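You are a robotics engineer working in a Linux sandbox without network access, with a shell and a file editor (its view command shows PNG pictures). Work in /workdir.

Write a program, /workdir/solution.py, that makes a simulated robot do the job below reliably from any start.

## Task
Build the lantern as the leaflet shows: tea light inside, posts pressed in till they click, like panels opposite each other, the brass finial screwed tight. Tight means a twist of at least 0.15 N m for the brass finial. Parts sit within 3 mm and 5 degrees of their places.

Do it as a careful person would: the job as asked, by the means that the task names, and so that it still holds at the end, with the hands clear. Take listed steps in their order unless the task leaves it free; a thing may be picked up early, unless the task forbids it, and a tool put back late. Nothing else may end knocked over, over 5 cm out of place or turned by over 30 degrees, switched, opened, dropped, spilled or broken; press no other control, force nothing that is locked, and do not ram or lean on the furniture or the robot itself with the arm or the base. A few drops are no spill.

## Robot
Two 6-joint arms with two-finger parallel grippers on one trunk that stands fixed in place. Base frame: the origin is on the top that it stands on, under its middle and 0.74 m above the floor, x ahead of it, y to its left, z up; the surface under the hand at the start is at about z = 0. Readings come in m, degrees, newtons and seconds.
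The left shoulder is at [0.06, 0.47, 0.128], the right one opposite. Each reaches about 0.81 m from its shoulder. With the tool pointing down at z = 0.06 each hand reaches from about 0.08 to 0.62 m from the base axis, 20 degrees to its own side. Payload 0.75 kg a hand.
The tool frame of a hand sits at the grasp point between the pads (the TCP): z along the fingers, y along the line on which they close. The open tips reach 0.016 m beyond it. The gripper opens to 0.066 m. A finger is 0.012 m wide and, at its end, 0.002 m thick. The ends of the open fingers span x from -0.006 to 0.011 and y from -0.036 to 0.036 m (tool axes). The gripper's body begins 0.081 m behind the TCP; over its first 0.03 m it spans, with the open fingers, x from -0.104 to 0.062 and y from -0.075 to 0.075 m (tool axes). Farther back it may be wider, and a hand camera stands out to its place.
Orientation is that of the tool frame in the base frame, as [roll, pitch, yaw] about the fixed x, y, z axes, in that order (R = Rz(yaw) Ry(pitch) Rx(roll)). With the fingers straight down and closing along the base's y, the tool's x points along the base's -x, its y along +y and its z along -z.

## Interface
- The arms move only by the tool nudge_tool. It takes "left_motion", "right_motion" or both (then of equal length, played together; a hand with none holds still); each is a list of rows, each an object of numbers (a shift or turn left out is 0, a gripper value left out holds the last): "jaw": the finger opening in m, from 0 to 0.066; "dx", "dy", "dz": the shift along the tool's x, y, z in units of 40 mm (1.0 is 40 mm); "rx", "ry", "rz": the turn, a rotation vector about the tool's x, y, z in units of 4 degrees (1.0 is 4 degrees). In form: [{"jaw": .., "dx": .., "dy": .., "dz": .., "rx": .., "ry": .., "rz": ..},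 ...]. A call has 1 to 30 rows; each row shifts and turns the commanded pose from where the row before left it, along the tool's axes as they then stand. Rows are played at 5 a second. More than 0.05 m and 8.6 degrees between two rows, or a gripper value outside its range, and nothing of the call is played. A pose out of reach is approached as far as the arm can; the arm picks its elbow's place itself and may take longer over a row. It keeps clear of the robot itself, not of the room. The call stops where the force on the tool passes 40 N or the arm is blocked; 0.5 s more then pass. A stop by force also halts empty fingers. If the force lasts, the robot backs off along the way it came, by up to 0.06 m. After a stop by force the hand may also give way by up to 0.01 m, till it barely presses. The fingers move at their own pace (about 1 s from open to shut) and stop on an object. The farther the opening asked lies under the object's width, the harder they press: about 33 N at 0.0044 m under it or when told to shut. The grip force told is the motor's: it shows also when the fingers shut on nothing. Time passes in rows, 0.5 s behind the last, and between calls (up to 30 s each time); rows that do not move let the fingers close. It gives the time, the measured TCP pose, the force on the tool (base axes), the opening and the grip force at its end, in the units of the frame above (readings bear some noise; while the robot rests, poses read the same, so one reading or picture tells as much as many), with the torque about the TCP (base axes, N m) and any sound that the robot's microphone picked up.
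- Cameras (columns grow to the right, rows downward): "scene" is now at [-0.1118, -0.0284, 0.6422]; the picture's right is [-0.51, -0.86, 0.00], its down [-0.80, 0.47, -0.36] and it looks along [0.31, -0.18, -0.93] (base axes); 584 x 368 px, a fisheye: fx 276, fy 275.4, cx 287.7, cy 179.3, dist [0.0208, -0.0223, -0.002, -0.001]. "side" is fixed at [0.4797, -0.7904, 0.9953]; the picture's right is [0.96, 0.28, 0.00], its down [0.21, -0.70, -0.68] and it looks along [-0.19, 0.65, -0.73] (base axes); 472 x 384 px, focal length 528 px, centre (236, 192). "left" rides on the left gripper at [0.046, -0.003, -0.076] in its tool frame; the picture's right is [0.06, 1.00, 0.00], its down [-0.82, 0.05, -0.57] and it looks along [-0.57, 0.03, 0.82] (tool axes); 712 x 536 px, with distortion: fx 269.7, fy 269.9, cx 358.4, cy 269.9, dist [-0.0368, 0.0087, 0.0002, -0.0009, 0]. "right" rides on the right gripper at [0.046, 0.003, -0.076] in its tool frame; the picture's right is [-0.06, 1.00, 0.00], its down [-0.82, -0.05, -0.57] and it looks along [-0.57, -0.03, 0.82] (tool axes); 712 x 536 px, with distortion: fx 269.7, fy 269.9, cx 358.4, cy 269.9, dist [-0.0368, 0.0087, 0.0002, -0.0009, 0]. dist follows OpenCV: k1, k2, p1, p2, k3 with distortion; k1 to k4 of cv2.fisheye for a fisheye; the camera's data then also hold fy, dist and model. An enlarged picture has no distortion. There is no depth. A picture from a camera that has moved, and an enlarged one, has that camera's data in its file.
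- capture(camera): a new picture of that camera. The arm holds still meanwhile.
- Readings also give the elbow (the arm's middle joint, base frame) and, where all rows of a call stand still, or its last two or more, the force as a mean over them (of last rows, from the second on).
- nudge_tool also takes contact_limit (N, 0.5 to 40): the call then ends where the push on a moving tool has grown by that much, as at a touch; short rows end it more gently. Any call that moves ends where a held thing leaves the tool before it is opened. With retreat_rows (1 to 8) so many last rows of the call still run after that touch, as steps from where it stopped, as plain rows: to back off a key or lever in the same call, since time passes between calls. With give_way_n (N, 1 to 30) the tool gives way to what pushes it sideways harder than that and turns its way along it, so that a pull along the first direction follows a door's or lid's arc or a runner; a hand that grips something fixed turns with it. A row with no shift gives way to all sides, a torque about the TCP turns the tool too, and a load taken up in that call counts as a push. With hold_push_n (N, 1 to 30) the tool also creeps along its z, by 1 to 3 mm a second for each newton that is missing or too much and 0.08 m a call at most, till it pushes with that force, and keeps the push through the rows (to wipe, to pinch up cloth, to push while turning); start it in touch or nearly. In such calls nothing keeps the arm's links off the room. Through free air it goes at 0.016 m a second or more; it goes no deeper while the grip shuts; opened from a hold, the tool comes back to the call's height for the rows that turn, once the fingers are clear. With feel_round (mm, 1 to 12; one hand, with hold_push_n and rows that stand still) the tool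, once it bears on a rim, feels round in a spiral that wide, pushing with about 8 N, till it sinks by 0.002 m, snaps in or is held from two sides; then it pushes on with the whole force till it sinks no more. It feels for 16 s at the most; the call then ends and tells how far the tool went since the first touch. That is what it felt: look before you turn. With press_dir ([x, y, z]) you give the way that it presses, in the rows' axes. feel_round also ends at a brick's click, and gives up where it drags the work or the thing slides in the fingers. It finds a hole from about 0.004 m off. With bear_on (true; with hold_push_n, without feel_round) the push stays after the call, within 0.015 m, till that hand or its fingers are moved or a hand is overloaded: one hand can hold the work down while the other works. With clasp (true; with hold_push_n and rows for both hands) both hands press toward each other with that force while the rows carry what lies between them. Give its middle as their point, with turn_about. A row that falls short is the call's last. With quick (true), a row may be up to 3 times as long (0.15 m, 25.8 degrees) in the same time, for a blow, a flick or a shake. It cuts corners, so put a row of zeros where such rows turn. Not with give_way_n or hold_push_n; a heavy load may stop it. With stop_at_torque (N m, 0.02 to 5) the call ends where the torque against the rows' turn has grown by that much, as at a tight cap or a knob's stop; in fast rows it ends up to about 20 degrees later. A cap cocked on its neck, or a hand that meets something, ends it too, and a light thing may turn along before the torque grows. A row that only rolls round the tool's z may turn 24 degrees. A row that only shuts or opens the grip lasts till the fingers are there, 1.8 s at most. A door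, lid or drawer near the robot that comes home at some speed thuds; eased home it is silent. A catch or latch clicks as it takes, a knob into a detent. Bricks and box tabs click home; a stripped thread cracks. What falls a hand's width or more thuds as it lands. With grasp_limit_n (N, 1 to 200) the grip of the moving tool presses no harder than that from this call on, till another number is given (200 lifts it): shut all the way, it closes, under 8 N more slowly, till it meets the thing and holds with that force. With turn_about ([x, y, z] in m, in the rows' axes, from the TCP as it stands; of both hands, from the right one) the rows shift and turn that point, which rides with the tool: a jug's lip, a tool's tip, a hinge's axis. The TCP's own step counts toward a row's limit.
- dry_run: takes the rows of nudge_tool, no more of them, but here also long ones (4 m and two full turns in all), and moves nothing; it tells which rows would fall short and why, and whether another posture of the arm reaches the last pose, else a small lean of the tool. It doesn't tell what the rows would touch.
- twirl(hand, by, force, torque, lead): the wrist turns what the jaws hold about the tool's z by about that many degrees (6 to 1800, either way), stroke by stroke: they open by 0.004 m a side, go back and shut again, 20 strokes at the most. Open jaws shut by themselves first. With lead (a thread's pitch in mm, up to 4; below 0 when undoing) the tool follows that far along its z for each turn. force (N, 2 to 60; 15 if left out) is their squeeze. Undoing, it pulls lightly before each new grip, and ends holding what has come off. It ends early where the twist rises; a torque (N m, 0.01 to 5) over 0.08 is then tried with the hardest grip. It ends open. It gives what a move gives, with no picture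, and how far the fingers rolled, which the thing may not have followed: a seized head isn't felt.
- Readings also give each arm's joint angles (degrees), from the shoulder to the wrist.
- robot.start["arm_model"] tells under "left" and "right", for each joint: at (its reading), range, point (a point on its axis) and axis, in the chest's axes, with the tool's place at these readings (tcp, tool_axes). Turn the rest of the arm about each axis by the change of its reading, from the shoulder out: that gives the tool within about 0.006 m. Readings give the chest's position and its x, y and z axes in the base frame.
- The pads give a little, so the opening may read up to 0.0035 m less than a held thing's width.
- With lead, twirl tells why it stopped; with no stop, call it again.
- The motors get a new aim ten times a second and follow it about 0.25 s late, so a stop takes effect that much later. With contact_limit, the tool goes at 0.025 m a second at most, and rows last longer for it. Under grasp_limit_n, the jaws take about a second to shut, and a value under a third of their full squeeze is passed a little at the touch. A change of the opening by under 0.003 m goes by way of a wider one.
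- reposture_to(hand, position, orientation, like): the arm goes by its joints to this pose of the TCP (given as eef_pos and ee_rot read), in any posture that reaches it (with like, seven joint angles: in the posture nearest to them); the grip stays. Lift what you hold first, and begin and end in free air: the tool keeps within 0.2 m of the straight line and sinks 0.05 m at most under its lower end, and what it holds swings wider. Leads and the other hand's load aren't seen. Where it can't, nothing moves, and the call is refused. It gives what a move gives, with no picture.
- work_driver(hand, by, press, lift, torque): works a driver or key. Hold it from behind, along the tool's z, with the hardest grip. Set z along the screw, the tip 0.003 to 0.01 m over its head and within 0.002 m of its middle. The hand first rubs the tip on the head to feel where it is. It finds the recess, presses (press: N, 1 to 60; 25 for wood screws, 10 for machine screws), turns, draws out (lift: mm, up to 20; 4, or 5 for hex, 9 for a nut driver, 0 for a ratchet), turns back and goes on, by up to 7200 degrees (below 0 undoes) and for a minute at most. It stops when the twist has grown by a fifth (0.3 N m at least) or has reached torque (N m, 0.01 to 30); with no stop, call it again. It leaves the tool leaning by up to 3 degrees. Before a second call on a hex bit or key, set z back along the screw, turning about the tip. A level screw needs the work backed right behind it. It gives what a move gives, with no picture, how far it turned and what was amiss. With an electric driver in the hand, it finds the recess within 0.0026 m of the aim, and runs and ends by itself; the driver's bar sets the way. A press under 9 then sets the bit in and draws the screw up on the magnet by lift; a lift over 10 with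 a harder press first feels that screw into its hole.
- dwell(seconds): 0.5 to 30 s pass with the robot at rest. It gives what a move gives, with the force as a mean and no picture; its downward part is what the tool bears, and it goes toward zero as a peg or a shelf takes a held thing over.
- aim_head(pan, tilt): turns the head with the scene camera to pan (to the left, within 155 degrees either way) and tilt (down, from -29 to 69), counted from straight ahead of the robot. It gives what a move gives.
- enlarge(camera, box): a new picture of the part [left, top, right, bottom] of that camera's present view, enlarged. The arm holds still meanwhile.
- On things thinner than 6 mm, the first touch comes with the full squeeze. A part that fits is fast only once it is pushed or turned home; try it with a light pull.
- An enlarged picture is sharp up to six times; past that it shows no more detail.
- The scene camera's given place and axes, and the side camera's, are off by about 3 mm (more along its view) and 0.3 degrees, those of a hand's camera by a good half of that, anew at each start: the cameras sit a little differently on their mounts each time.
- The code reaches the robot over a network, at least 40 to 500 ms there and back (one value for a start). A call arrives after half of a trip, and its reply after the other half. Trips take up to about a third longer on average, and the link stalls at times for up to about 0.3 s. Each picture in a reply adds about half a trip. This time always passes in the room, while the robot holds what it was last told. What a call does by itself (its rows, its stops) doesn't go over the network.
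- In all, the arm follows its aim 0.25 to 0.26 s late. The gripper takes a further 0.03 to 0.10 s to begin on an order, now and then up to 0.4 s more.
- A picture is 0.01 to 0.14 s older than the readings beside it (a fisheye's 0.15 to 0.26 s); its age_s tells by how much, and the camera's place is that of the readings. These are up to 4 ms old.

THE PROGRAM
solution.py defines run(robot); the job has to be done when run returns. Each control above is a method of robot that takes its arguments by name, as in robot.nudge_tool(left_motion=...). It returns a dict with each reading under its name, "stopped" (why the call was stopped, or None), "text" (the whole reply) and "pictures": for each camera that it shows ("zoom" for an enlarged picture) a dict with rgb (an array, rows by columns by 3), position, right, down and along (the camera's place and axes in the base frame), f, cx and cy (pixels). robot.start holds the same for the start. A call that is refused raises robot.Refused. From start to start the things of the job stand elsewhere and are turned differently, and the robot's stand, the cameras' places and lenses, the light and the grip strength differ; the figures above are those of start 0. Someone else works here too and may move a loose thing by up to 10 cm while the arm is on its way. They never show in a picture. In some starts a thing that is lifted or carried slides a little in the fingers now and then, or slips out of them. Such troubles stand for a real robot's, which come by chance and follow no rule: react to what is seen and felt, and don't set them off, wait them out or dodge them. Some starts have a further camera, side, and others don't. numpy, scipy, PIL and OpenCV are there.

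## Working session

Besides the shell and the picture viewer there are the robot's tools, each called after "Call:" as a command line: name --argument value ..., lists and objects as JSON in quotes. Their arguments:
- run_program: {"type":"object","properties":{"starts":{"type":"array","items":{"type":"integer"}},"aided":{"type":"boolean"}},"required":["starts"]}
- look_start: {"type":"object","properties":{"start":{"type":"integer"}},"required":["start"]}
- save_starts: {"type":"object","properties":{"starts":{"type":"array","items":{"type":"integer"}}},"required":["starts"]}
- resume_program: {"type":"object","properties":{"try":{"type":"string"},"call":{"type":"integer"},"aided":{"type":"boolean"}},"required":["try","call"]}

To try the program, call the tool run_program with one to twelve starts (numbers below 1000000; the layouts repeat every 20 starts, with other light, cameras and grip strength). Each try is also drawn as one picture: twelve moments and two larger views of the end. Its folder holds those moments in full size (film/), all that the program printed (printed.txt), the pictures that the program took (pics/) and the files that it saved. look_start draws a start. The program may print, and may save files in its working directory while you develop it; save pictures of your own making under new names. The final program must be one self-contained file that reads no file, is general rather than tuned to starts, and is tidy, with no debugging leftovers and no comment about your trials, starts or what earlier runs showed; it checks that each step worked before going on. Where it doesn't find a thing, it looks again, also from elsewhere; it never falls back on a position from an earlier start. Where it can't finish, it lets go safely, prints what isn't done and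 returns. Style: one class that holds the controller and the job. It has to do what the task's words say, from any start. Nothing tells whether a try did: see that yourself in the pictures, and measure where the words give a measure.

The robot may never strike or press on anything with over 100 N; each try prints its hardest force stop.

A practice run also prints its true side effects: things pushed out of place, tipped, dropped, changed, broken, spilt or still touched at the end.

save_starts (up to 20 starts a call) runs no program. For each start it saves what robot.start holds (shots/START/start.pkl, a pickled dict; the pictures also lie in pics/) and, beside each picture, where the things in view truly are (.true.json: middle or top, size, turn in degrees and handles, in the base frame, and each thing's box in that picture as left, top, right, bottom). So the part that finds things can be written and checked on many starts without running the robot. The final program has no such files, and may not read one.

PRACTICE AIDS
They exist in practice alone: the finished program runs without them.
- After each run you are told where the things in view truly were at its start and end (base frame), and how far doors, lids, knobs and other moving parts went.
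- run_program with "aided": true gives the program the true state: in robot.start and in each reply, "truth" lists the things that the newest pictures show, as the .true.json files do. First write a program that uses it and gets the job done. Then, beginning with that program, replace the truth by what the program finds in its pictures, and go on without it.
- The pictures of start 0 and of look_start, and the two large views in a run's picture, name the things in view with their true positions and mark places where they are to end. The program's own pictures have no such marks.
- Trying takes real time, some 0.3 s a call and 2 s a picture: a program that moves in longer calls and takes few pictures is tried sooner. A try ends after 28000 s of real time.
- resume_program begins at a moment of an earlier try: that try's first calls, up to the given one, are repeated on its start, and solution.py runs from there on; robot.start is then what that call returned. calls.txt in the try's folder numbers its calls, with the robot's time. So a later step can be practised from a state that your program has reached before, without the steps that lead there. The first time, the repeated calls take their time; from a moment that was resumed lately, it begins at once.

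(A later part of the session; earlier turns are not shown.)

```bash
cd /workdir; cat src/f_job.py
```

```text
    # ------------------------------------------------------------------------ taking and setting down

    def holding(self, hand):
        width = self.parts[self.arms[hand].held].shape.width
        return max(width - 0.004, 0.0006) < self.readings[hand + "_width"] < width + 0.004

    def take(self, plan):
        hand, name = plan.hand, plan.name
        part, arm, self.plan_in_hand = self.parts[name], self.arms[hand], plan
        self.note('PLAN', name, hand, mm(part.pose @ plan.grip), round(plan.strain, 1))
        self.make_room(hand)
        self.travel(hand, part.pose @ plan.grip @ pose(UP * -BACK), self.opening_for(name))
        self.confirm(name, hand)
        plan.start, tool = part.pose, part.pose @ plan.grip
        if lean_of(part.pose) < 4:
            tool = pose(carry(tool, PAD), (0, 0, yaw_of(part.pose))) @ pose(-carry(plan.grip, PAD)) @ plan.grip
        self.glide(hand, tool @ pose(UP * -0.012))
        self.approach(hand, tool, tool[:3, 2] * -0.008, slack=1.5 * MM)
        self.set_jaw(hand, 0)
        arm.held, part.hold = name, pose(carry(inverse(self.tool(hand)), tool[:3, 3]) * [1, 0, 1]) @ inverse(plan.grip)
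        self.note('gripped', gmm(tool, self.tool(hand)), self.readings[hand + "_width"])
        if not self.holding(hand):
            raise Mishap(f"the fingers missed the {name}")
        self.glide(hand, raised(self.tool(hand), part.shape.lift), 0.006)

    def confirm(self, name, hand):
        """Measures a part again from close by, and finds it anew if it is gone."""
        part = self.parts[name]
        middle = carry(part.pose, part.shape.corners.mean(0))
        views = [self.look(hand, middle, 420)]
        spread = doubt((1, 1, 0.3), (1, 1, 1.5)) if part.shape.lift > 0.03 else doubt((3, 3, 0.5), (1, 1, 5))
        seen = self.measure(name, part.pose, spread, views)
        if not seen.there:
            views.append(self.look("scene", middle, 110))
            seen = self.measure(name, part.pose, spread, views)
        shift, part.pose = gap(part.pose, seen.pose), seen.pose
        if not seen.there:
            self.find(name)
        if not seen.there or np.linalg.norm(shift[:3]) > 0.005 or np.linalg.norm(shift[3:5]) > 6 * DEG:
            self.plan_in_hand = None
            raise Mishap(f"the {name} has moved")

    def move_base(self, frame):
        """Notes where the base is, with all that is fitted to it."""
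        for part in self.parts.values():
            if part.seat is not None:
                part.pose = frame @ part.seat

    def measure_hold(self, hand, views):
        """Measures how the held part sits in the fingers, in which it may have slid."""
        name, tool = self.arms[hand].held, self.tool(hand)
        part = self.parts[name]
        guess = tool @ part.hold
        pivot = carry(tool, PAD) - guess[:3, 3]
        seen = self.measure(name, guess, doubt((2, 1, 2), (1.5, 3, 1.5), tool, pivot), views)
        if seen.match < 0.3:
            wider = [self.measure(name, guess, doubt((size, 1, size), (1.5, 1.6 * size, 2), tool, pivot), views) for size in (4, 8)]
            seen = max([seen] + wider, key=lambda each: each.match + 0.015 * (each is seen))
        part.pose, part.hold = seen.pose, inverse(tool) @ seen.pose

    def measure_lantern(self, views):
        """Measures where the seats are: by the base, or by the roof once that is on."""
        name = "base" if self.parts["roof"].seat is None else "roof"
        part = self.parts[name]
        for size in (1.5, 4):
            seen = self.measure(name, part.pose, doubt((size, size, 0.3 if name == "roof" else 0.1), (0.07, 0.07, size)), views)
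            if seen.there:
                self.move_base(seen.pose @ inverse(part.seat))
                return True
        return False

    def inspect(self, hand):
        """Measures the held part and its seat in the same pictures."""
        if not self.holding(hand):
            raise Mishap(f"the {self.arms[hand].held} has slipped")
        foot = (self.tool(hand) @ self.parts[self.arms[hand].held].hold)[:3, 3]
        views = [self.look(hand, foot, 440), self.look("scene", foot * [0.5, 0.5, 1] + UP * 0.02, 110)]
        self.measure_hold(hand, views)
        self.measure_lantern(views)

    def seat(self):
        """Where the part whose turn it is belongs."""
        return self.parts["base"].pose @ self.steps[0][1]

    def height(self, hand, goal):
        return (self.tool(hand) @ self.parts[self.arms[hand].held].hold - goal)[2, 3]

    def lower(self, hand, goal, start, end, pace):
        """Takes the held part straight from one height over a pose to another, and tells how far it stays above that."""
        grip = inverse(self.parts[self.arms[hand].held].hold)
        heights = np.linspace(start, end, int(abs(end - start) / pace) + 2)
        self.follow(hand, [self.posture_for(hand, raised(goal, height) @ grip) for height in heights], gain=0)
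        return self.height(hand, goal) - end

    def let_go(self, hand):
        name = self.arms[hand].held
        self.parts[name].pose = self.tool(hand) @ self.parts[name].hold
        self.bear_down(hand)
        self.set_jaw(hand, self.opening_for(name))
        self.draw_back(hand)

    def draw_back(self, hand):
        self.arms[hand].held = None
        tool, skin, solids = self.tool(hand), self.hand_skin(self.readings[hand + "_width"]), self.obstacles(hand)
        back = AWAY
        for farther in (0.035, 0.05):
            end = tool @ pose(UP * -farther)
            joints = self.posture_for(hand, end)
            if not reachable(joints) or self.clearance(hand, joints, end, skin, solids) < 0.001:
                break
            back = farther
        self.glide(hand, tool @ pose(UP * -back), 0.008)

    def set_down(self, plan):
        """Puts the held part on a free place, and finds how it has come to rest."""
        hand, goal, part = plan.hand, plan.goal, self.parts[plan.name]
        self.travel(hand, raised(goal, part.shape.lift) @ inverse(part.hold))
        self.measure_hold(hand, [self.look(hand, goal[:3, 3], 440), self.look("scene", goal[:3, 3], 110)])
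        self.approach(hand, raised(goal, part.shape.lift - 0.01) @ inverse(part.hold), UP * 0.006, part.hold[:3, 3])
        self.lower(hand, goal, part.shape.lift - 0.012, -0.001, 0.003)
        self.let_go(hand)
        self.plan_in_hand = None
        views = [self.look(hand, goal[:3, 3], 480), self.look("scene", goal[:3, 3], 110)]
        seen = self.measure(plan.name, goal, doubt((2, 2, 1), (1, 1, 3)), views)
        if seen.there and lean_of(goal) < 4:
            part.pose = seen.pose
        else:
            self.find(plan.name, views)

    def shift(self, name):
        """Sets out to move a part to where it is easier to go on, if there is such a place."""
        plan = self.plan_detour(name, self.parts[name].pose, self.fixtures() + self.part_solids([name]))
        if plan:
            plan.detour = True
            self.take(plan)
        return plan is not None

    # ------------------------------------------------------------------------ fitting

    def tap_in(self, hand, turn):
        """Takes the held part down past each rim, from a little higher again and again till it finds the way."""
        part = self.parts[self.arms[hand].held]
        self.travel(hand, raised(self.seat() @ turn, part.shape.rims[0] + HOVER) @ inverse(part.hold))
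        self.inspect(hand)
        for rim in part.shape.rims:
            for attempt in range(12):
                if attempt % 3 == 2:
                    self.lower(hand, self.seat() @ turn, rim, rim + 0.005, 0.004)
                    self.inspect(hand)
                stray = min(attempt // 2, 5) * 0.25 * MM * np.array([np.cos(2.4 * attempt), np.sin(2.4 * attempt), 0])
                aim = pose(stray) @ self.seat() @ turn
                self.approach(hand, raised(aim, rim) @ inverse(part.hold), UP * 0.006, part.hold[:3, 3], 0.3, 1.0 * MM)
                aimed = gmm(self.seat() @ turn, self.tool(hand) @ part.hold)
                short = self.lower(hand, aim, rim + 0.0005, rim - 0.004, 0.0016)
                self.note('TRY', part.kind, rim, aimed, gmm(self.seat() @ turn, self.tool(hand) @ part.hold), self.readings[hand + "_wrist_force"], 'IN' if short < 0.002 else 'blocked')
                if short < 0.002:
                    break
            else:
                raise Mishap(f"the {part.kind} doesn't go in")
        if part.kind != "finial":
            self.lower(hand, self.seat() @ turn, rim - 0.004, -0.001, 0.004)
            self.note('down', gmm(self.seat() @ turn, self.tool(hand) @ part.hold), self.readings[hand + "_wrist_force"])

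    def leanings(self, hand, tool_for, leans):
        """The diagonals toward which the held part can lean over its seat, each with its lean, the best first."""
        name = self.arms[hand].held
        skin, solids = self.hand_skin(self.readings[hand + "_width"]), self.fixtures() + self.part_solids([name])
        options = [(self.strain(hand, tool_for(way, lean), 0.004, 0.022, skin, solids) - lean, way, lean)
                   for way in np.c_[CORNERS, np.zeros(4)] for lean in leans]
        return [option[1:] for option in sorted(options, key=lambda option: option[0]) if option[0] < np.inf]

    def tip_on(self, hand, turn):
        """Leans the held step so far that the stud, bearing on the top of its hole, brings the hole's bottom
        right over the square stem; then takes it down and levels it."""
        step = self.parts[self.arms[hand].held]
        stud, stem = np.array(step.shape.rims) / MM

        def tool_for(way, lean, offset=0, height=stud):
            foot = np.r_[way[:2] * offset, height] * MM
            return self.seat() @ pose(foot, np.cross(UP, way) * lean) @ turn @ inverse(step.hold)

        def move(way, *stations):
            self.follow(hand, [self.posture_for(hand, tool_for(way, *station)) for station in stations], gain=0)
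            foot = (inverse(self.seat()) @ self.tool(hand) @ step.hold)[:3, 3] / MM
            self.note('  move', np.round(np.hstack(stations[-1]), 1), '->', np.round(way[:2] * foot[:2], 1), round(foot[2], 1), self.readings[hand + "_wrist_force"])
            return way[:2] * foot[:2], foot[2]

        for way, lean in self.leanings(hand, tool_for, (6.5, 5))[:4]:
            self.travel(hand, tool_for(way, lean, 0, stud + 10))
            self.inspect(hand)
            for stray in np.array([(-0.3, -0.3), (0.7, -0.9), (-0.9, 0.7), (-1.2, -1.2)]):
                self.approach(hand, tool_for(way, lean, stray, stud + 0.5), UP * 0.006, step.hold[:3, 3], 0.3, 1.0 * MM)
                offset, height = move(way, *[(lean, stray, stud - depth) for depth in (0, 1.5, 3, 4.5)])
                if height < stud - 2.5:
                    break
            else:
                move(way, (lean, 0, stud + 4), (lean, 0, stud + 10))
                continue
            for push in (1.6, 2.6, 0.8, 3.4):
                move(way, *[(lean, push * share, stem + rise) for share, rise in ((0.3, 5), (0.7, 3.5), (1, 2.5), (1, 2))])
                offset, height = move(way, *[(lean, push, stem - depth) for depth in (0, 1.5, 3, 4.5, 5)])
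                if height < stem - 2.3:
                    offset = np.clip(offset - 0.4, -1.5, 1.5)
                    move(way, *[(lean * share, offset, stem - 6 + 2 * share) for share in (0.7, 0.4, 0.15, 0)])
                    move(way, *[(0, offset, height) for height in np.linspace(stem - 7, -1, int(stem / 3))])
                    return
            move(way, *[(lean, 0, height) for height in np.linspace(stem + 2, stud + 10, 7)])
        raise Mishap(f"the {step.kind} doesn't go on")

    def slip_in(self, hand, turn):
        """Leans the held post so that one corner of its foot dips into the socket, draws that corner into the
        socket's own, stands the post up and presses it till it clicks."""
        post, rim = self.parts[self.arms[hand].held], SHAPES["post"].rims[0]

        def tool_for(way, lean, inset=3, height=-3):
            corner = np.r_[way[:2] * (8.4 - inset), height] * MM + UP * rim
            return self.seat() @ pose(corner, np.cross(UP, way) * lean) @ pose(way * -0.008) @ turn @ inverse(post.hold)

        def move(way, *stations):
            self.follow(hand, [self.posture_for(hand, tool_for(way, *station)) for station in stations], gain=0)
            corner = (carry(inverse(self.seat()) @ self.tool(hand) @ post.hold @ inverse(turn), way * 0.008) - UP * rim) / MM
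            self.note('  move', np.round(np.hstack(stations[-1]), 1), '->', np.round(8.4 - way[:2] * corner[:2], 1), round(corner[2], 1), self.readings[hand + "_wrist_force"])
            return 8.4 - way[:2] * corner[:2], corner[2]

        def dive(way, lean, sink):
            """Where the corner is once it has gone down the socket's corner; None if it hasn't."""
            dip, aim = 13.8 * np.tan(lean * DEG), np.full(2, -1.5)
            self.approach(hand, tool_for(way, lean, 3, 1), UP * 0.006, post.hold[:3, 3], 0.2, 1.5 * MM)
            inset, height = move(way, *[(lean, 3, height) for height in np.linspace(0, -dip - 2, 4)])
            for _ in range(4):
                if -dip - 2.2 < height < -0.3 * dip:
                    inset, height = move(way, *[(lean, 3 + (aim - 3) * share, -dip - sink) for share in (0.3, 0.7, 1, 1)])
                if -dip - 2.2 < height < -0.3 * dip:
                    inset, height = move(way, *[(lean, aim, -dip - depth) for depth in (2, 3.5, 5, 6)])
                aim = aim - np.clip(inset + 1.2, 0.5, 2.5)
            if height <= -dip - 2.2:
                return np.clip(inset, -1, 1.5)
            move(way, (lean, 2, 0), (lean, 3, 4), (lean, 3, 9))
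            return None

        for way, lean in self.leanings(hand, tool_for, (8, 5.5, 3))[:3]:
            self.travel(hand, tool_for(way, lean, 3, 9))
            for sink in (0.5, 1.5):
                self.inspect(hand)
                inset = dive(way, lean, sink)
                if inset is not None:
                    clicks = self.clicks
                    move(way, *[(lean * share, inset - 0.6 * share, -8 + 3 * share) for share in (0.8, 0.6, 0.4, 0.2, 0.05, 0)])
                    move(way, (0, inset, -9.5), (0, inset, -10.5))
                    return self.press_post(hand, clicks)
        raise Mishap("a post doesn't go into its socket")

    def press_post(self, hand, clicks):
        for force in (4, 7, 10, 14, 18, 24):
            if self.clicks > clicks or self.height(hand, self.seat()) < -0.005:
                break
            self.bear_down(hand, (force - 1.5, force), 1, self.parts[self.arms[hand].held].hold[:3, 3])
            self.note('pressed', force, round(self.height(hand, self.seat()) / MM, 1), self.readings[hand + "_wrist_force"])

    def press_roof(self, spot, opening, most):
        """Presses straight down on a spot of the roof's plate with the fingertips, till all posts have clicked.

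        The force rises and falls in small steps, each from where the arm then is, so that it never bears sideways.
        """
        roof, skin, solids = self.parts["roof"], self.hand_skin(opening), self.fixtures() + self.part_solids()
        options = [(self.strain(hand, roof.pose @ grip, 0.01, 0.02, skin, solids) + tilt / 10, hand, grip)
                   for hand in HANDS for tilt in (0, 10, 25) for yaw in range(0, 360, 90)
                   for grip in [grasp(yaw, tilt, np.r_[spot, 18.1 + 0.1 * tilt] * MM)]]
        strain, hand, grip = min(options, key=lambda option: option[0])
        self.note('PRESS', spot, hand, mm(roof.pose @ grip), round(strain, 1), self.clicks)
        if strain == np.inf:
            return
        self.make_room(hand)
        self.travel(hand, raised(roof.pose @ grip, 0.018), opening)
        self.measure_lantern([self.look(hand, roof.pose[:3, 3], 560), self.look("scene", roof.pose[:3, 3], 110)])
        tool = roof.pose @ grip
        self.approach(hand, raised(tool, 0.002), UP * 0.006, slack=2 * MM)
        for _ in range(8):
            height = self.tool(hand)[2, 3]
            self.bear_down(hand, (2.5, 2.5), 1)
            self.note(' sink', gmm(tool, self.tool(hand)), self.readings[hand + "_wrist_force"], self.clicks)
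            if height - self.tool(hand)[2, 3] < 0.5 * MM and self.tool(hand)[2, 3] < tool[2, 3] - 1.5 * MM:
                break
        force = 3
        while self.clicks < len(CORNERS) and force < most and self.tool(hand)[2, 3] > tool[2, 3] - 0.014:
            force += 3
            self.bear_down(hand, (force - 1.5, force), 1)
            self.note(' press', force, gmm(tool, self.tool(hand)), self.readings[hand + "_wrist_force"], self.clicks)
        for force in np.arange(force - 1, -3, -3):
            self.bear_down(hand, (force + 1.5, force), -1)
            self.note(' ease', force, gmm(tool, self.tool(hand)), self.readings[hand + "_wrist_force"], self.clicks)
        self.bear_down(hand, (-3, -6, -10), -1)
        self.glide(hand, raised(tool, 0.018), 0.004)
        self.note(' lift', gmm(tool, self.tool(hand)), self.readings[hand + "_wrist_force"], self.clicks)

    def click_posts(self):
        """Presses on the roof till all posts that were knocked loose have clicked home again."""
        middle = [((0, 0), WIDEST, 33)] * 2
        for spot, opening, most in (middle + [((46 * x, 46 * y), 0, 12) for x, y in CORNERS]) * 3 + middle:
            if self.clicks < len(CORNERS):
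                self.press_roof(spot, opening, most)

    def regrip(self, hand, axis):
        """Lets go of the finial, winds the wrist back, and takes it again with the wrist's axis on the stud's."""
        arm = self.arms[hand]
        self.bear_down(hand)
        self.set_jaw(hand, 0.05)
        arm.held = None
        tool = moved(self.tool(hand), np.r_[0, 0, 0, np.cross(self.tool(hand)[:3, 2], axis)])
        tool[2, 3] = self.seat()[2, 3] + 0.030
        self.glide(hand, tool, 0.004)
        self.roll(hand, -STROKE - arm.planned[5] / DEG, 23)
        tool = self.tool_at(hand, arm.planned)
        self.measure_lantern([self.look(hand, self.seat()[:3, 3], 560)])
        tool[:3, 3] = carry(self.seat(), UP * 0.0225)
        self.approach(hand, tool, UP * 0.005, np.zeros(3), slack=1.0 * MM)
        self.bear_down(hand)
        self.set_jaw(hand, 0)
        arm.held = "finial"
        self.note('grip', gmm(tool, self.tool(hand)), self.readings[hand + "_width"])
        if not self.holding(hand):
            raise Mishap("the finial is not where it was")

    def tighten(self, hand):
        """Turns on by small steps and tells whether the wrist comes to lag as it does under the wanted twist."""
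        arm = self.arms[hand]
        self.bear_down(hand, (7, 10))
        for _ in range(25):
            lag = self.joints(hand, arm.aim)[5] - self.posture(hand)[5]
            twist = (lag - FRICTION[5]) * STIFFNESS[5]
            self.note('twist', round(twist, 2), round(self.posture(hand)[5] / DEG, 1), self.readings[hand + "_wrist_torque"], self.tr())
            if twist > TWIST:
                return True
            if arm.planned[5] > (STROKE + 14) * DEG:
                break
            self.roll(hand, np.clip((TWIST + 0.1 - twist) / STIFFNESS[5] / DEG, 0.5, 1.5), 1.5)
        return False

    def screw(self, plan):
        """Screws the finial down stroke by stroke, slowly once it may meet its seat, and tightens it."""
        hand, arm, tool = plan.hand, self.arms[plan.hand], plan.goal @ plan.grip
        if plan.turned is not None:
            self.make_room(hand)
            self.travel(hand, raised(tool, 0.015), 0.05)
        plan.turned = plan.turned or 0
        while plan.turned < 3600:
            self.regrip(hand, tool[:3, 2])
            while arm.planned[5] < (STROKE - 3) * DEG:
                self.bear_down(hand, (4,))
                pace, start = 8 if plan.turned < 1400 else 2.5, arm.planned[5] / DEG
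                stopped = self.roll(hand, min(STROKE - start, 29 * pace, 100), pace, stop_at_torque=0.2)
                plan.turned += max(arm.planned[5] / DEG - start, 10)
                self.note('turn', int(plan.turned), gmm(self.seat(), self.tool(hand))[:3], self.readings[hand + "_width"], self.readings[hand + "_wrist_force"], self.readings[hand + "_wrist_torque"], self.tr())
                plan.tight = stopped and self.tighten(hand)
                if plan.tight:
                    return
        raise Unfinished("the finial doesn't get tight")

    # ------------------------------------------------------------------------ the job

    def fetch(self):
        """Takes a part for the next step; if none can be had as things lie, moves it or a neighbour instead."""
        self.keep_track()
        names = [name for name, part in self.parts.items() if part.kind == self.steps[0][0] and part.seat is None]
        plan = None
        for name in names:
            plan = self.plan_fitting(name, self.parts[name].pose, plan.strain if plan else np.inf) or plan
        if plan:
            plan.turn = inverse(self.seat()) @ plan.goal
            self.take(plan)
            return
        others = [name for name in LOOSE if self.parts[name].seat is None and name not in names]
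        others.sort(key=lambda name: min(np.linalg.norm(self.parts[name].pose[:2, 3] - frame[:2, 3])
                                         for frame in (self.parts[names[0]].pose, self.seat())))
        self.setbacks["shifts"] += 1
        if self.setbacks["shifts"] > 8 or not any(self.shift(name) for name in names + others[:2]):
            raise Unfinished(f"the {self.steps[0][0]} can't be gripped")

    def spot_over_seat(self, name, hand):
        """Looks for a part in the next seat or caught above it, if need be from elsewhere too; None if it isn't there."""
        part = self.parts[name]
        part.pose, middle = self.seat(), carry(self.seat(), part.shape.corners.mean(0))
        views = [self.look(hand, middle, 520), self.look("scene", middle, 110)]
        for again in (False, True):
            views += self.peer(middle) if again else []
            self.measure_lantern(views)
            seen = max([self.measure(name, raised(self.seat(), height), doubt((1.5, 1.5, 2), (1.5, 1.5, 3)), views)
                        for height in (0, 0.005, part.shape.rims[-1])], key=lambda each: each.there + each.match)
            self.note('SEATED', name, gmm(self.seat(), seen.pose), seen.there)
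            if seen.there and (again or in_place(seen.pose, self.seat())):
                return seen.pose
        return None

    def settle(self, plan):
        """Looks what became of a part that has left the fingers; if it sits in its seat, that step is done."""
        name, (kind, seat) = plan.name, self.steps[0]
        part, base = self.parts[name], self.parts["base"]
        last, frame = part.pose, None if plan.detour else self.spot_over_seat(name, plan.hand)
        part.pose = last if frame is None else frame
        done = frame is not None and in_place(frame, self.seat()) and (kind != "finial" or plan.tight)
        if done or frame is None or plan.turned is None:
            self.plan_in_hand = None
        if frame is None:
            self.find(name)
        elif done:
            self.steps.pop(0)
            part.seat, part.pose = seat, base.pose @ seat
            if kind == "post":
                base.shape = joined(base.shape, self.parts.pop(name).shape, seat)
            self.check(str(len(self.steps)))
        return done

    def fit_next(self):
        if not self.steps:
            return
        if self.plan_in_hand is None:
            self.fetch()
        plan, kind = self.plan_in_hand, self.steps[0][0]
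        if plan.detour:
            self.set_down(plan)
            return
        if plan.turned is None:
            way = {"post": self.slip_in, "copper step": self.tip_on, "black step": self.tip_on}.get(kind, self.tap_in)
            way(plan.hand, plan.turn)
        if kind == "finial":
            self.screw(plan)
        self.let_go(plan.hand)
        if not self.settle(plan):
            raise Mishap(f"the {kind} doesn't sit in its place")

    def recover(self):
        """After a mishap: lifts the part that is still held, or looks for the one that has left the fingers."""
        plan = self.plan_in_hand
        if plan is None:
            return
        hand, part = plan.hand, self.parts[plan.name]
        self.setbacks[plan.option] += 1
        if self.arms[hand].held is None and plan.turned is None:
            self.plan_in_hand = None
        elif self.arms[hand].held and self.holding(hand) and plan.turned is None:
            over = np.linalg.norm((self.tool(hand) @ part.hold - self.seat())[:2, 3]) < 0.02
            self.glide(hand, raised(self.tool(hand), max(0.005, over * (part.shape.rims[0] + HOVER - self.height(hand, self.seat())))), 0.005)
            if self.setbacks[plan.option] >= 2:
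                plan.goal, plan.detour = plan.start, True
        else:
            if self.arms[hand].held:
                self.let_go(hand)
            self.settle(plan)

    def clear_the_way(self, name):
        """Moves a part that would be hard to get at beside the built lantern, while that is still easy."""
        frame = self.parts[name].pose
        if self.plan_in_hand is None and np.hypot(*frame[:2, 3]) < 0.2 and name != self.steps[0][0]:
            if not self.plan_fitting(name, frame, 2.8):
                self.shift(name)
        if self.plan_in_hand:
            self.set_down(self.plan_in_hand)

    def persist(self, action, *arguments):
        """Does something, and again after each mishap."""
        troubled = False
        while True:
            try:
                if troubled:
                    self.recover()
                return action(*arguments)
            except Mishap as mishap:
                self.note('MISHAP', mishap)
                troubled = True
                self.setbacks["mishaps"] += 1
                if self.setbacks["mishaps"] > 16:
                    raise Unfinished(str(mishap)) from mishap

    def build(self):
        try:
            self.survey()
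            for name in LOOSE:
                self.persist(self.clear_the_way, name)
            while self.steps:
                self.persist(self.fit_next)
            self.persist(self.click_posts)
            if self.clicks < len(CORNERS):
                print("Not done: a post is not clicked home.")
        except (Unfinished, Mishap, self.robot.Refused) as trouble:
            print(f"Stopped: {trouble}. Not done: {', '.join(kind for kind, _ in self.steps) or 'pressing the posts home'}.")
        self.finish()

    def finish(self):
        """Puts back what is still held and takes both hands clear."""
        plan = self.plan_in_hand
        for hand in HANDS:
            try:
                if self.arms[hand].held and self.holding(hand) and plan.turned is None:
                    plan.goal = plan.start
                    self.set_down(plan)
                elif self.arms[hand].held:
                    self.let_go(hand)
                self.park(hand)
            except (Unfinished, Mishap, self.robot.Refused) as trouble:
                print(f"The {hand} hand is not parked: {trouble}.")
```

```bash
cd /workdir; cat dev/devtail.py dev/mock.py dev/main.py dev/build.sh dev/tw.py dev/n.sh; cat dev/f1.py
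```

```text
import pickle, time, os
class Dev(Lantern):
    log=[]; count=0; t0=time.time()
    def ask(self,control,**kw):
        try: r=super().ask(control,**kw)
        finally: Dev.count+=1
        Dev.log.append(dict(n=Dev.count,name=control,kw=kw,r={k:v for k,v in r.items() if k!='pictures'},aim={h:a.aim.copy() for h,a in self.arms.items()}))
        if r.get('stopped'): self.note('STOP',control,r['stopped'])
        if r.get('heard'): self.note('HEARD',r['heard'])
        return r
    def note(self,*a): print(f"[{Dev.count} {self.readings['clock']:.0f}s]",*a,file=open('notes.txt','a'))
    def check(self,tag):
        pickle.dump({k:v for k,v in self.__dict__.items() if k not in('robot','note')},open(f'ck_{tag}.pkl','wb')); self.note('checkpoint',tag)
    def restore(self,path):
        self.__dict__.update(pickle.load(open(path,'rb'))); self.readings.update(self.robot.start)
    def measure(self,name,guess,spread,views):
        r=super().measure(name,guess,spread,views)
        self.note('fit',name,mm(r.pose),'d',gmm(guess,r.pose),round(float(r.match),2),round(float(r.share),2),r.points,'' if r.there else '**')
        if not self.quiet: sheet([draw(v,[(self.parts[name].shape,r.pose)],crop=400) for v in views],len(views),f'fit_{Dev.count:03d}_{name.replace(" ","")}.png')
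        return r
    quiet=False
    def search(self,name,views):
        self.quiet=True; note=self.note; self.note=lambda *a: None
        try: r=super().search(name,views)
        finally: self.quiet=False; del self.note
        self.note('SEARCH',name,len(views),*((mm(r.pose),round(float(r.match),2),round(float(r.share),2),r.points,r.there) if r else ()))
        if r: sheet([draw(v,[(self.parts[name].shape,r.pose)],crop=300) for v in views[-4:]],4,f'search_{Dev.count:03d}_{name.replace(" ","")}.png')
        return r
    def keep_track(self):
        self.quiet=True
        try: super().keep_track()
        finally: self.quiet=False
    def tr(self,names=('brass finial','lantern roof','lantern base')):
        if 'truth' not in self.readings: return ''
        r=self.ask('capture',camera='scene'); T={t['name']:t for t in r['truth']}
        return [(np.round(np.array(T[n]['centre'])*1000).astype(int).tolist(),int(T[n].get('yaw'))) for n in names if n in T]
    def dump(self): pickle.dump(Dev.log,open('log.pkl','wb')); print('real',round(time.time()-Dev.t0))
def run(robot):
    x=Dev(robot)
    try: main(x)
    except Exception:
        import traceback; x.note('CRASH',traceback.format_exc()); print('CRASH')
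    finally: x.dump()
def resumed(robot,path):
    x=Dev.__new__(Dev); x.robot=robot; x.restore(path); return x
"""Kinematic smoke test: python3 dev/mock.py START [fault] (uses solution.py with perfect senses)"""
import sys,os,pickle,json,glob
exec(open('/workdir/solution.py').read())
s=int(sys.argv[1]); FAULT=float(sys.argv[2]) if len(sys.argv)>2 else 0; d=pickle.load(open(f'/workdir/shots/{s}/start.pkl','rb'))
TH=[t for f in glob.glob(f'/workdir/shots/{s}/pics/*.true.json') for t in json.load(open(f))['things']]
B,TRUE=true_parts(TH)
if lean_of(TRUE['finial'])>45: TRUE['finial']=resting(SHAPES['finial'],carry(TRUE['finial'],UP*0.018)+[0.0099,0,0],{7:184,16:171}[s],116)
for i,n in enumerate(('tree panel 1','sunburst panel 1','tree panel 2','sunburst panel 2')): TRUE[f'panel {i+1}']=TRUE.pop(n)
os.makedirs(f'/tmp/mock/{s}',exist_ok=True); os.chdir(f'/tmp/mock/{s}'); open('notes.txt','w')
FRICTION*=0; rng=np.random.default_rng(int(sys.argv[3]) if len(sys.argv)>3 else 0)
class Rob:
    start=d
    class Refused(Exception): pass
    def __init__(s): s.r={k:v for k,v in d.items() if k!='pictures'}; s.T={}; s.held={}; s.spin=0
    def reply(s,stopped=None,**k): s.r['clock']+=1; return dict(s.r,stopped=stopped,text='',pictures={},**k)
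    def nudge_tool(s,**kw):
        stopped=None; heard=''
        for h in HANDS:
            T=s.T.get(h,X.read_pose(h)); rows=kw.get(h+'_motion',[]); assert len(rows)<=30
            for row in rows:
                v=np.array([row.get(k,0) for k in('dx','dy','dz','rx','ry','rz')]); assert np.linalg.norm(v[:3])*0.04<0.05 and (np.linalg.norm(v[3:])*4<8.6 or (abs(v[5])*4<24 and not v[:5].any()))
                T=T@pose(v[:3]*0.04,v[3:]*4)
                if 'jaw' in row:
                    assert 0<=row['jaw']<=0.066; s.r[h+'_width']=row['jaw']
                    if h in s.held and row['jaw']>0:
                        n,_=s.held.pop(h); p=TRUE[n]
                        if n=='finial' and s.spin: TRUE[n]=X.seat()
                        elif 5<lean_of(p)<45: TRUE[n]=resting(SHAPES[n],p[:3,3],yaw_of(p),0)
                    if row['jaw']==0 and len(rows)==1:
                        n=min([n for n in TRUE if n in X.parts and X.parts[n].seat is None] or [None],key=lambda n:n and np.linalg.norm((TRUE[n]-X.stand@T)[:2,3]))
                        if n: s.r[h+'_width']=X.parts[n].shape.width; s.held[h]=(n,inverse(X.stand@T)@TRUE[n])
                if h in s.held:
                    n,H=s.held[h]; TRUE[n]=X.stand@T@H
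                if 'stop_at_torque' in kw:
                    s.spin+=v[5]*4
                    if s.spin>2100: stopped='torque'; break
            if h in s.held and len(rows)>8 and 'stop_at_torque' not in kw and rng.random()<FAULT and 'panel' not in s.held[h][0]:
                n,_=s.held.pop(h); s.r[h+'_width']=0; stopped='slipped'; f=X.parts[n].shape
                TRUE[n]=resting(f,X.free_spots(n,X.fixtures()+X.part_solids([n]))[rng.integers(3)],rng.random()*360,f.lies[0] if f.lies else 0)
            s.T[h]=T; s.r[h+'_eef_pos']=T[:3,3].tolist(); s.r[h+'_ee_rot']=Rotation.from_matrix(T[:3,:3]).as_euler('xyz',degrees=True).tolist()
        return s.reply(stopped)
    def capture(s,**kw): return s.reply()
class M(Dev):
    def find_board(x): x.stand=pose(-B)
    def look(x,camera,target,span):
        if camera!='scene': x.arms[camera].sightings.append(0)
        return SimpleNamespace(camera=camera,located=True)
    def measure(x,name,guess,spread,views):
        c=x.parts[name].shape.middle; ok=np.linalg.norm(carry(guess,c)-carry(TRUE[name],c))<0.012
        g=guess.copy()
        if ok and name!='base': g[:3,3]=TRUE[name][:3,3]
        return SimpleNamespace(pose=g,match=0.4*ok,points=300,share=0.9*ok,there=ok)
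    def search(x,name,views): return SimpleNamespace(pose=TRUE[name].copy(),match=0.4,points=300,share=0.9,there=True)
    def sort_panels(x,views): x.parts['panel 2'].kind=x.parts['panel 4'].kind='sunburst panel'
    def check(x,tag): pass
    def tighten(x,h): Dev.tighten(x,h); return True
    def press_roof(x,*a): Dev.press_roof(x,*a); x.clicks+=1
    def bear_down(x,h,forces=(0,),drive=0,point=PAD): Dev.bear_down(x,h,[0]*len(forces),drive,point)
X=M(Rob()); main(X); print(s,'calls',Dev.count,'left',len(X.steps),'real',round(time.time()-Dev.t0),dict(X.setbacks))
def main(x):
    x.build(); x.note('END',x.clicks,len(x.steps),dict(x.setbacks),x.tr())
#!/bin/sh
cd /workdir; cat src/*.py dev/dv.py dev/truth.py dev/devtail.py "$@" > solution.py; python3 -m py_compile solution.py
import sys,re
for l in open(f'/workdir/runs/{sys.argv[1]}/notes.txt'):
    n=int(l[1:].split()[0]) if l[0]=='[' and l[1].isdigit() else 0
    if not int(sys.argv[2])<=n<=int(sys.argv[3]): continue
    if re.search(r'\] (twist|turn|grip|STOP|HEARD|MISHAP)',l):
        l=l.strip().replace('; the commanded pose is now the measured one','').replace('nudge_tool stopped in','')
        m=re.findall(r'\(\[(\d+), (-?\d+), (\d+)\], (-?\d+)\)',l)
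        if len(m)>=3:
            l=l[:l.index('[([')]+f"rel {(int(m[0][3])-int(m[1][3]))%360} z{m[0][2]} roof {m[1][0]},{m[1][1]},{m[1][2]} {m[1][3]} base {m[2][3]}"
        print(re.sub(r' +',' ',l))
sed 's/  */ /g; s/\[ /[/g' runs/$1/notes.txt | sed "s/np.float64//g" | cut -c1-170
def main(x):
    x.survey()
    x.steps=[(k,pose(UP*z*MM)) for k,z in(('roof',22.2),('copper step',44.2),('black step',56.2),('finial',68.2))]
    while len(x.steps)>1: x.persist(x.fit_next)
    x.persist(x.fetch)
    while x.plan_in_hand.detour: x.set_down(x.plan_in_hand); x.plan_in_hand or x.persist(x.fetch)
    plan=x.plan_in_hand; h=plan.hand; o=HANDS[h=='left']; arm=x.arms[h]; x.tap_in(h,plan.turn); axis=(plan.goal@plan.grip)[:3,2]
    for k in range(7):
        x.regrip(h,axis)
        for _ in range(3): x.bear_down(h,(4,)); x.roll(h,99,16)
        x.note('stroke',k,x.tr())
    def regrip(q6):
        x.bear_down(h); x.set_jaw(h,0.04); arm.held=None
        tool=moved(x.tool(h),np.r_[0,0,0,np.cross(x.tool(h)[:3,2],axis)]); tool[2,3]=x.seat()[2,3]+0.026; x.glide(h,tool,0.004)
        x.roll(h,q6-arm.planned[5]/DEG+1e-3,20); tool=x.tool_at(h,arm.planned)
        x.measure_lantern([x.look(h,x.seat()[:3,3],560)]); tool[:3,3]=carry(x.seat(),UP*0.021)
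        x.approach(h,tool,UP*0.005,np.zeros(3),slack=1.0*MM)
    regrip(0)
    roof=x.parts['roof']; skin=x.hand_skin(0); solids=x.obstacles(o)
    opts=[(x.strain(o,t,0.02,0.02,skin,solids)-tilt/20,t) for cx,cy in CORNERS for tilt in(45,55,65) for yaw in range(0,360,15) for t in[roof.pose@grasp(yaw,tilt,np.array([50*cx,50*cy,18.5])*MM)]]
    s,t=min(opts,key=lambda a:a[0]); x.note('HOLD',s,mm(t))
    if s<np.inf:
        x.travel(o,raised(t,0.02),0); x.approach(o,t,UP*0.008)
        for f in(3,3,3,3,6,9,12,15,18): x.bear_down(o,(f,f),1)
        x.note('held',gmm(t,x.tool(o)),x.readings[o+'_wrist_force'])
    def rel():
        T={t['name']:t for t in x.ask('capture',camera='scene')['truth']}
        return (T['brass finial']['yaw']-T['lantern roof']['yaw'])%360,T['lantern roof']['yaw'],T['brass finial']['centre'][2]
    def stroke(way,step,n,stop=9):
        regrip(-way*12); x.bear_down(h); x.set_jaw(h,0); arm.held='finial'; x.bear_down(h,(4,)); r0=rel(); out=[]; top=0
        for i in range(n):
            x.roll(h,way*step,step); tq=x.readings[h+'_wrist_torque'][2]; top=max(top,tq*way); r=rel(); out.append(f"{r[0]:.0f}:{tq:.2f}")
            slip=abs(step*(i+1)-abs((r[0]-r0[0]+180)%360-180))
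            if slip>14 or top>stop: break
        x.note('STROKE',way,f'{r0[0]:.0f}',' '.join(out),'roof',r0[1],r[1],'z',r[2],gmm(x.seat(),x.tool(h))[:3],x.readings[h+'_width'])
        return abs((r[0]-r0[0]+180)%360-180),top
    loosen=x.robot.start['left_eef_pos'][0]*1e4%2<1; stuck=0
    for k in range(22):
        went,top=stroke(1,3,10,0.4 if loosen else 9)
        if loosen and top>0.4: stroke(-1,2,12); loosen=False
        stuck=stuck+1 if went<2 else 0
        if stuck>=3: break
    for k in range(3): stroke(-1,3,10)
```

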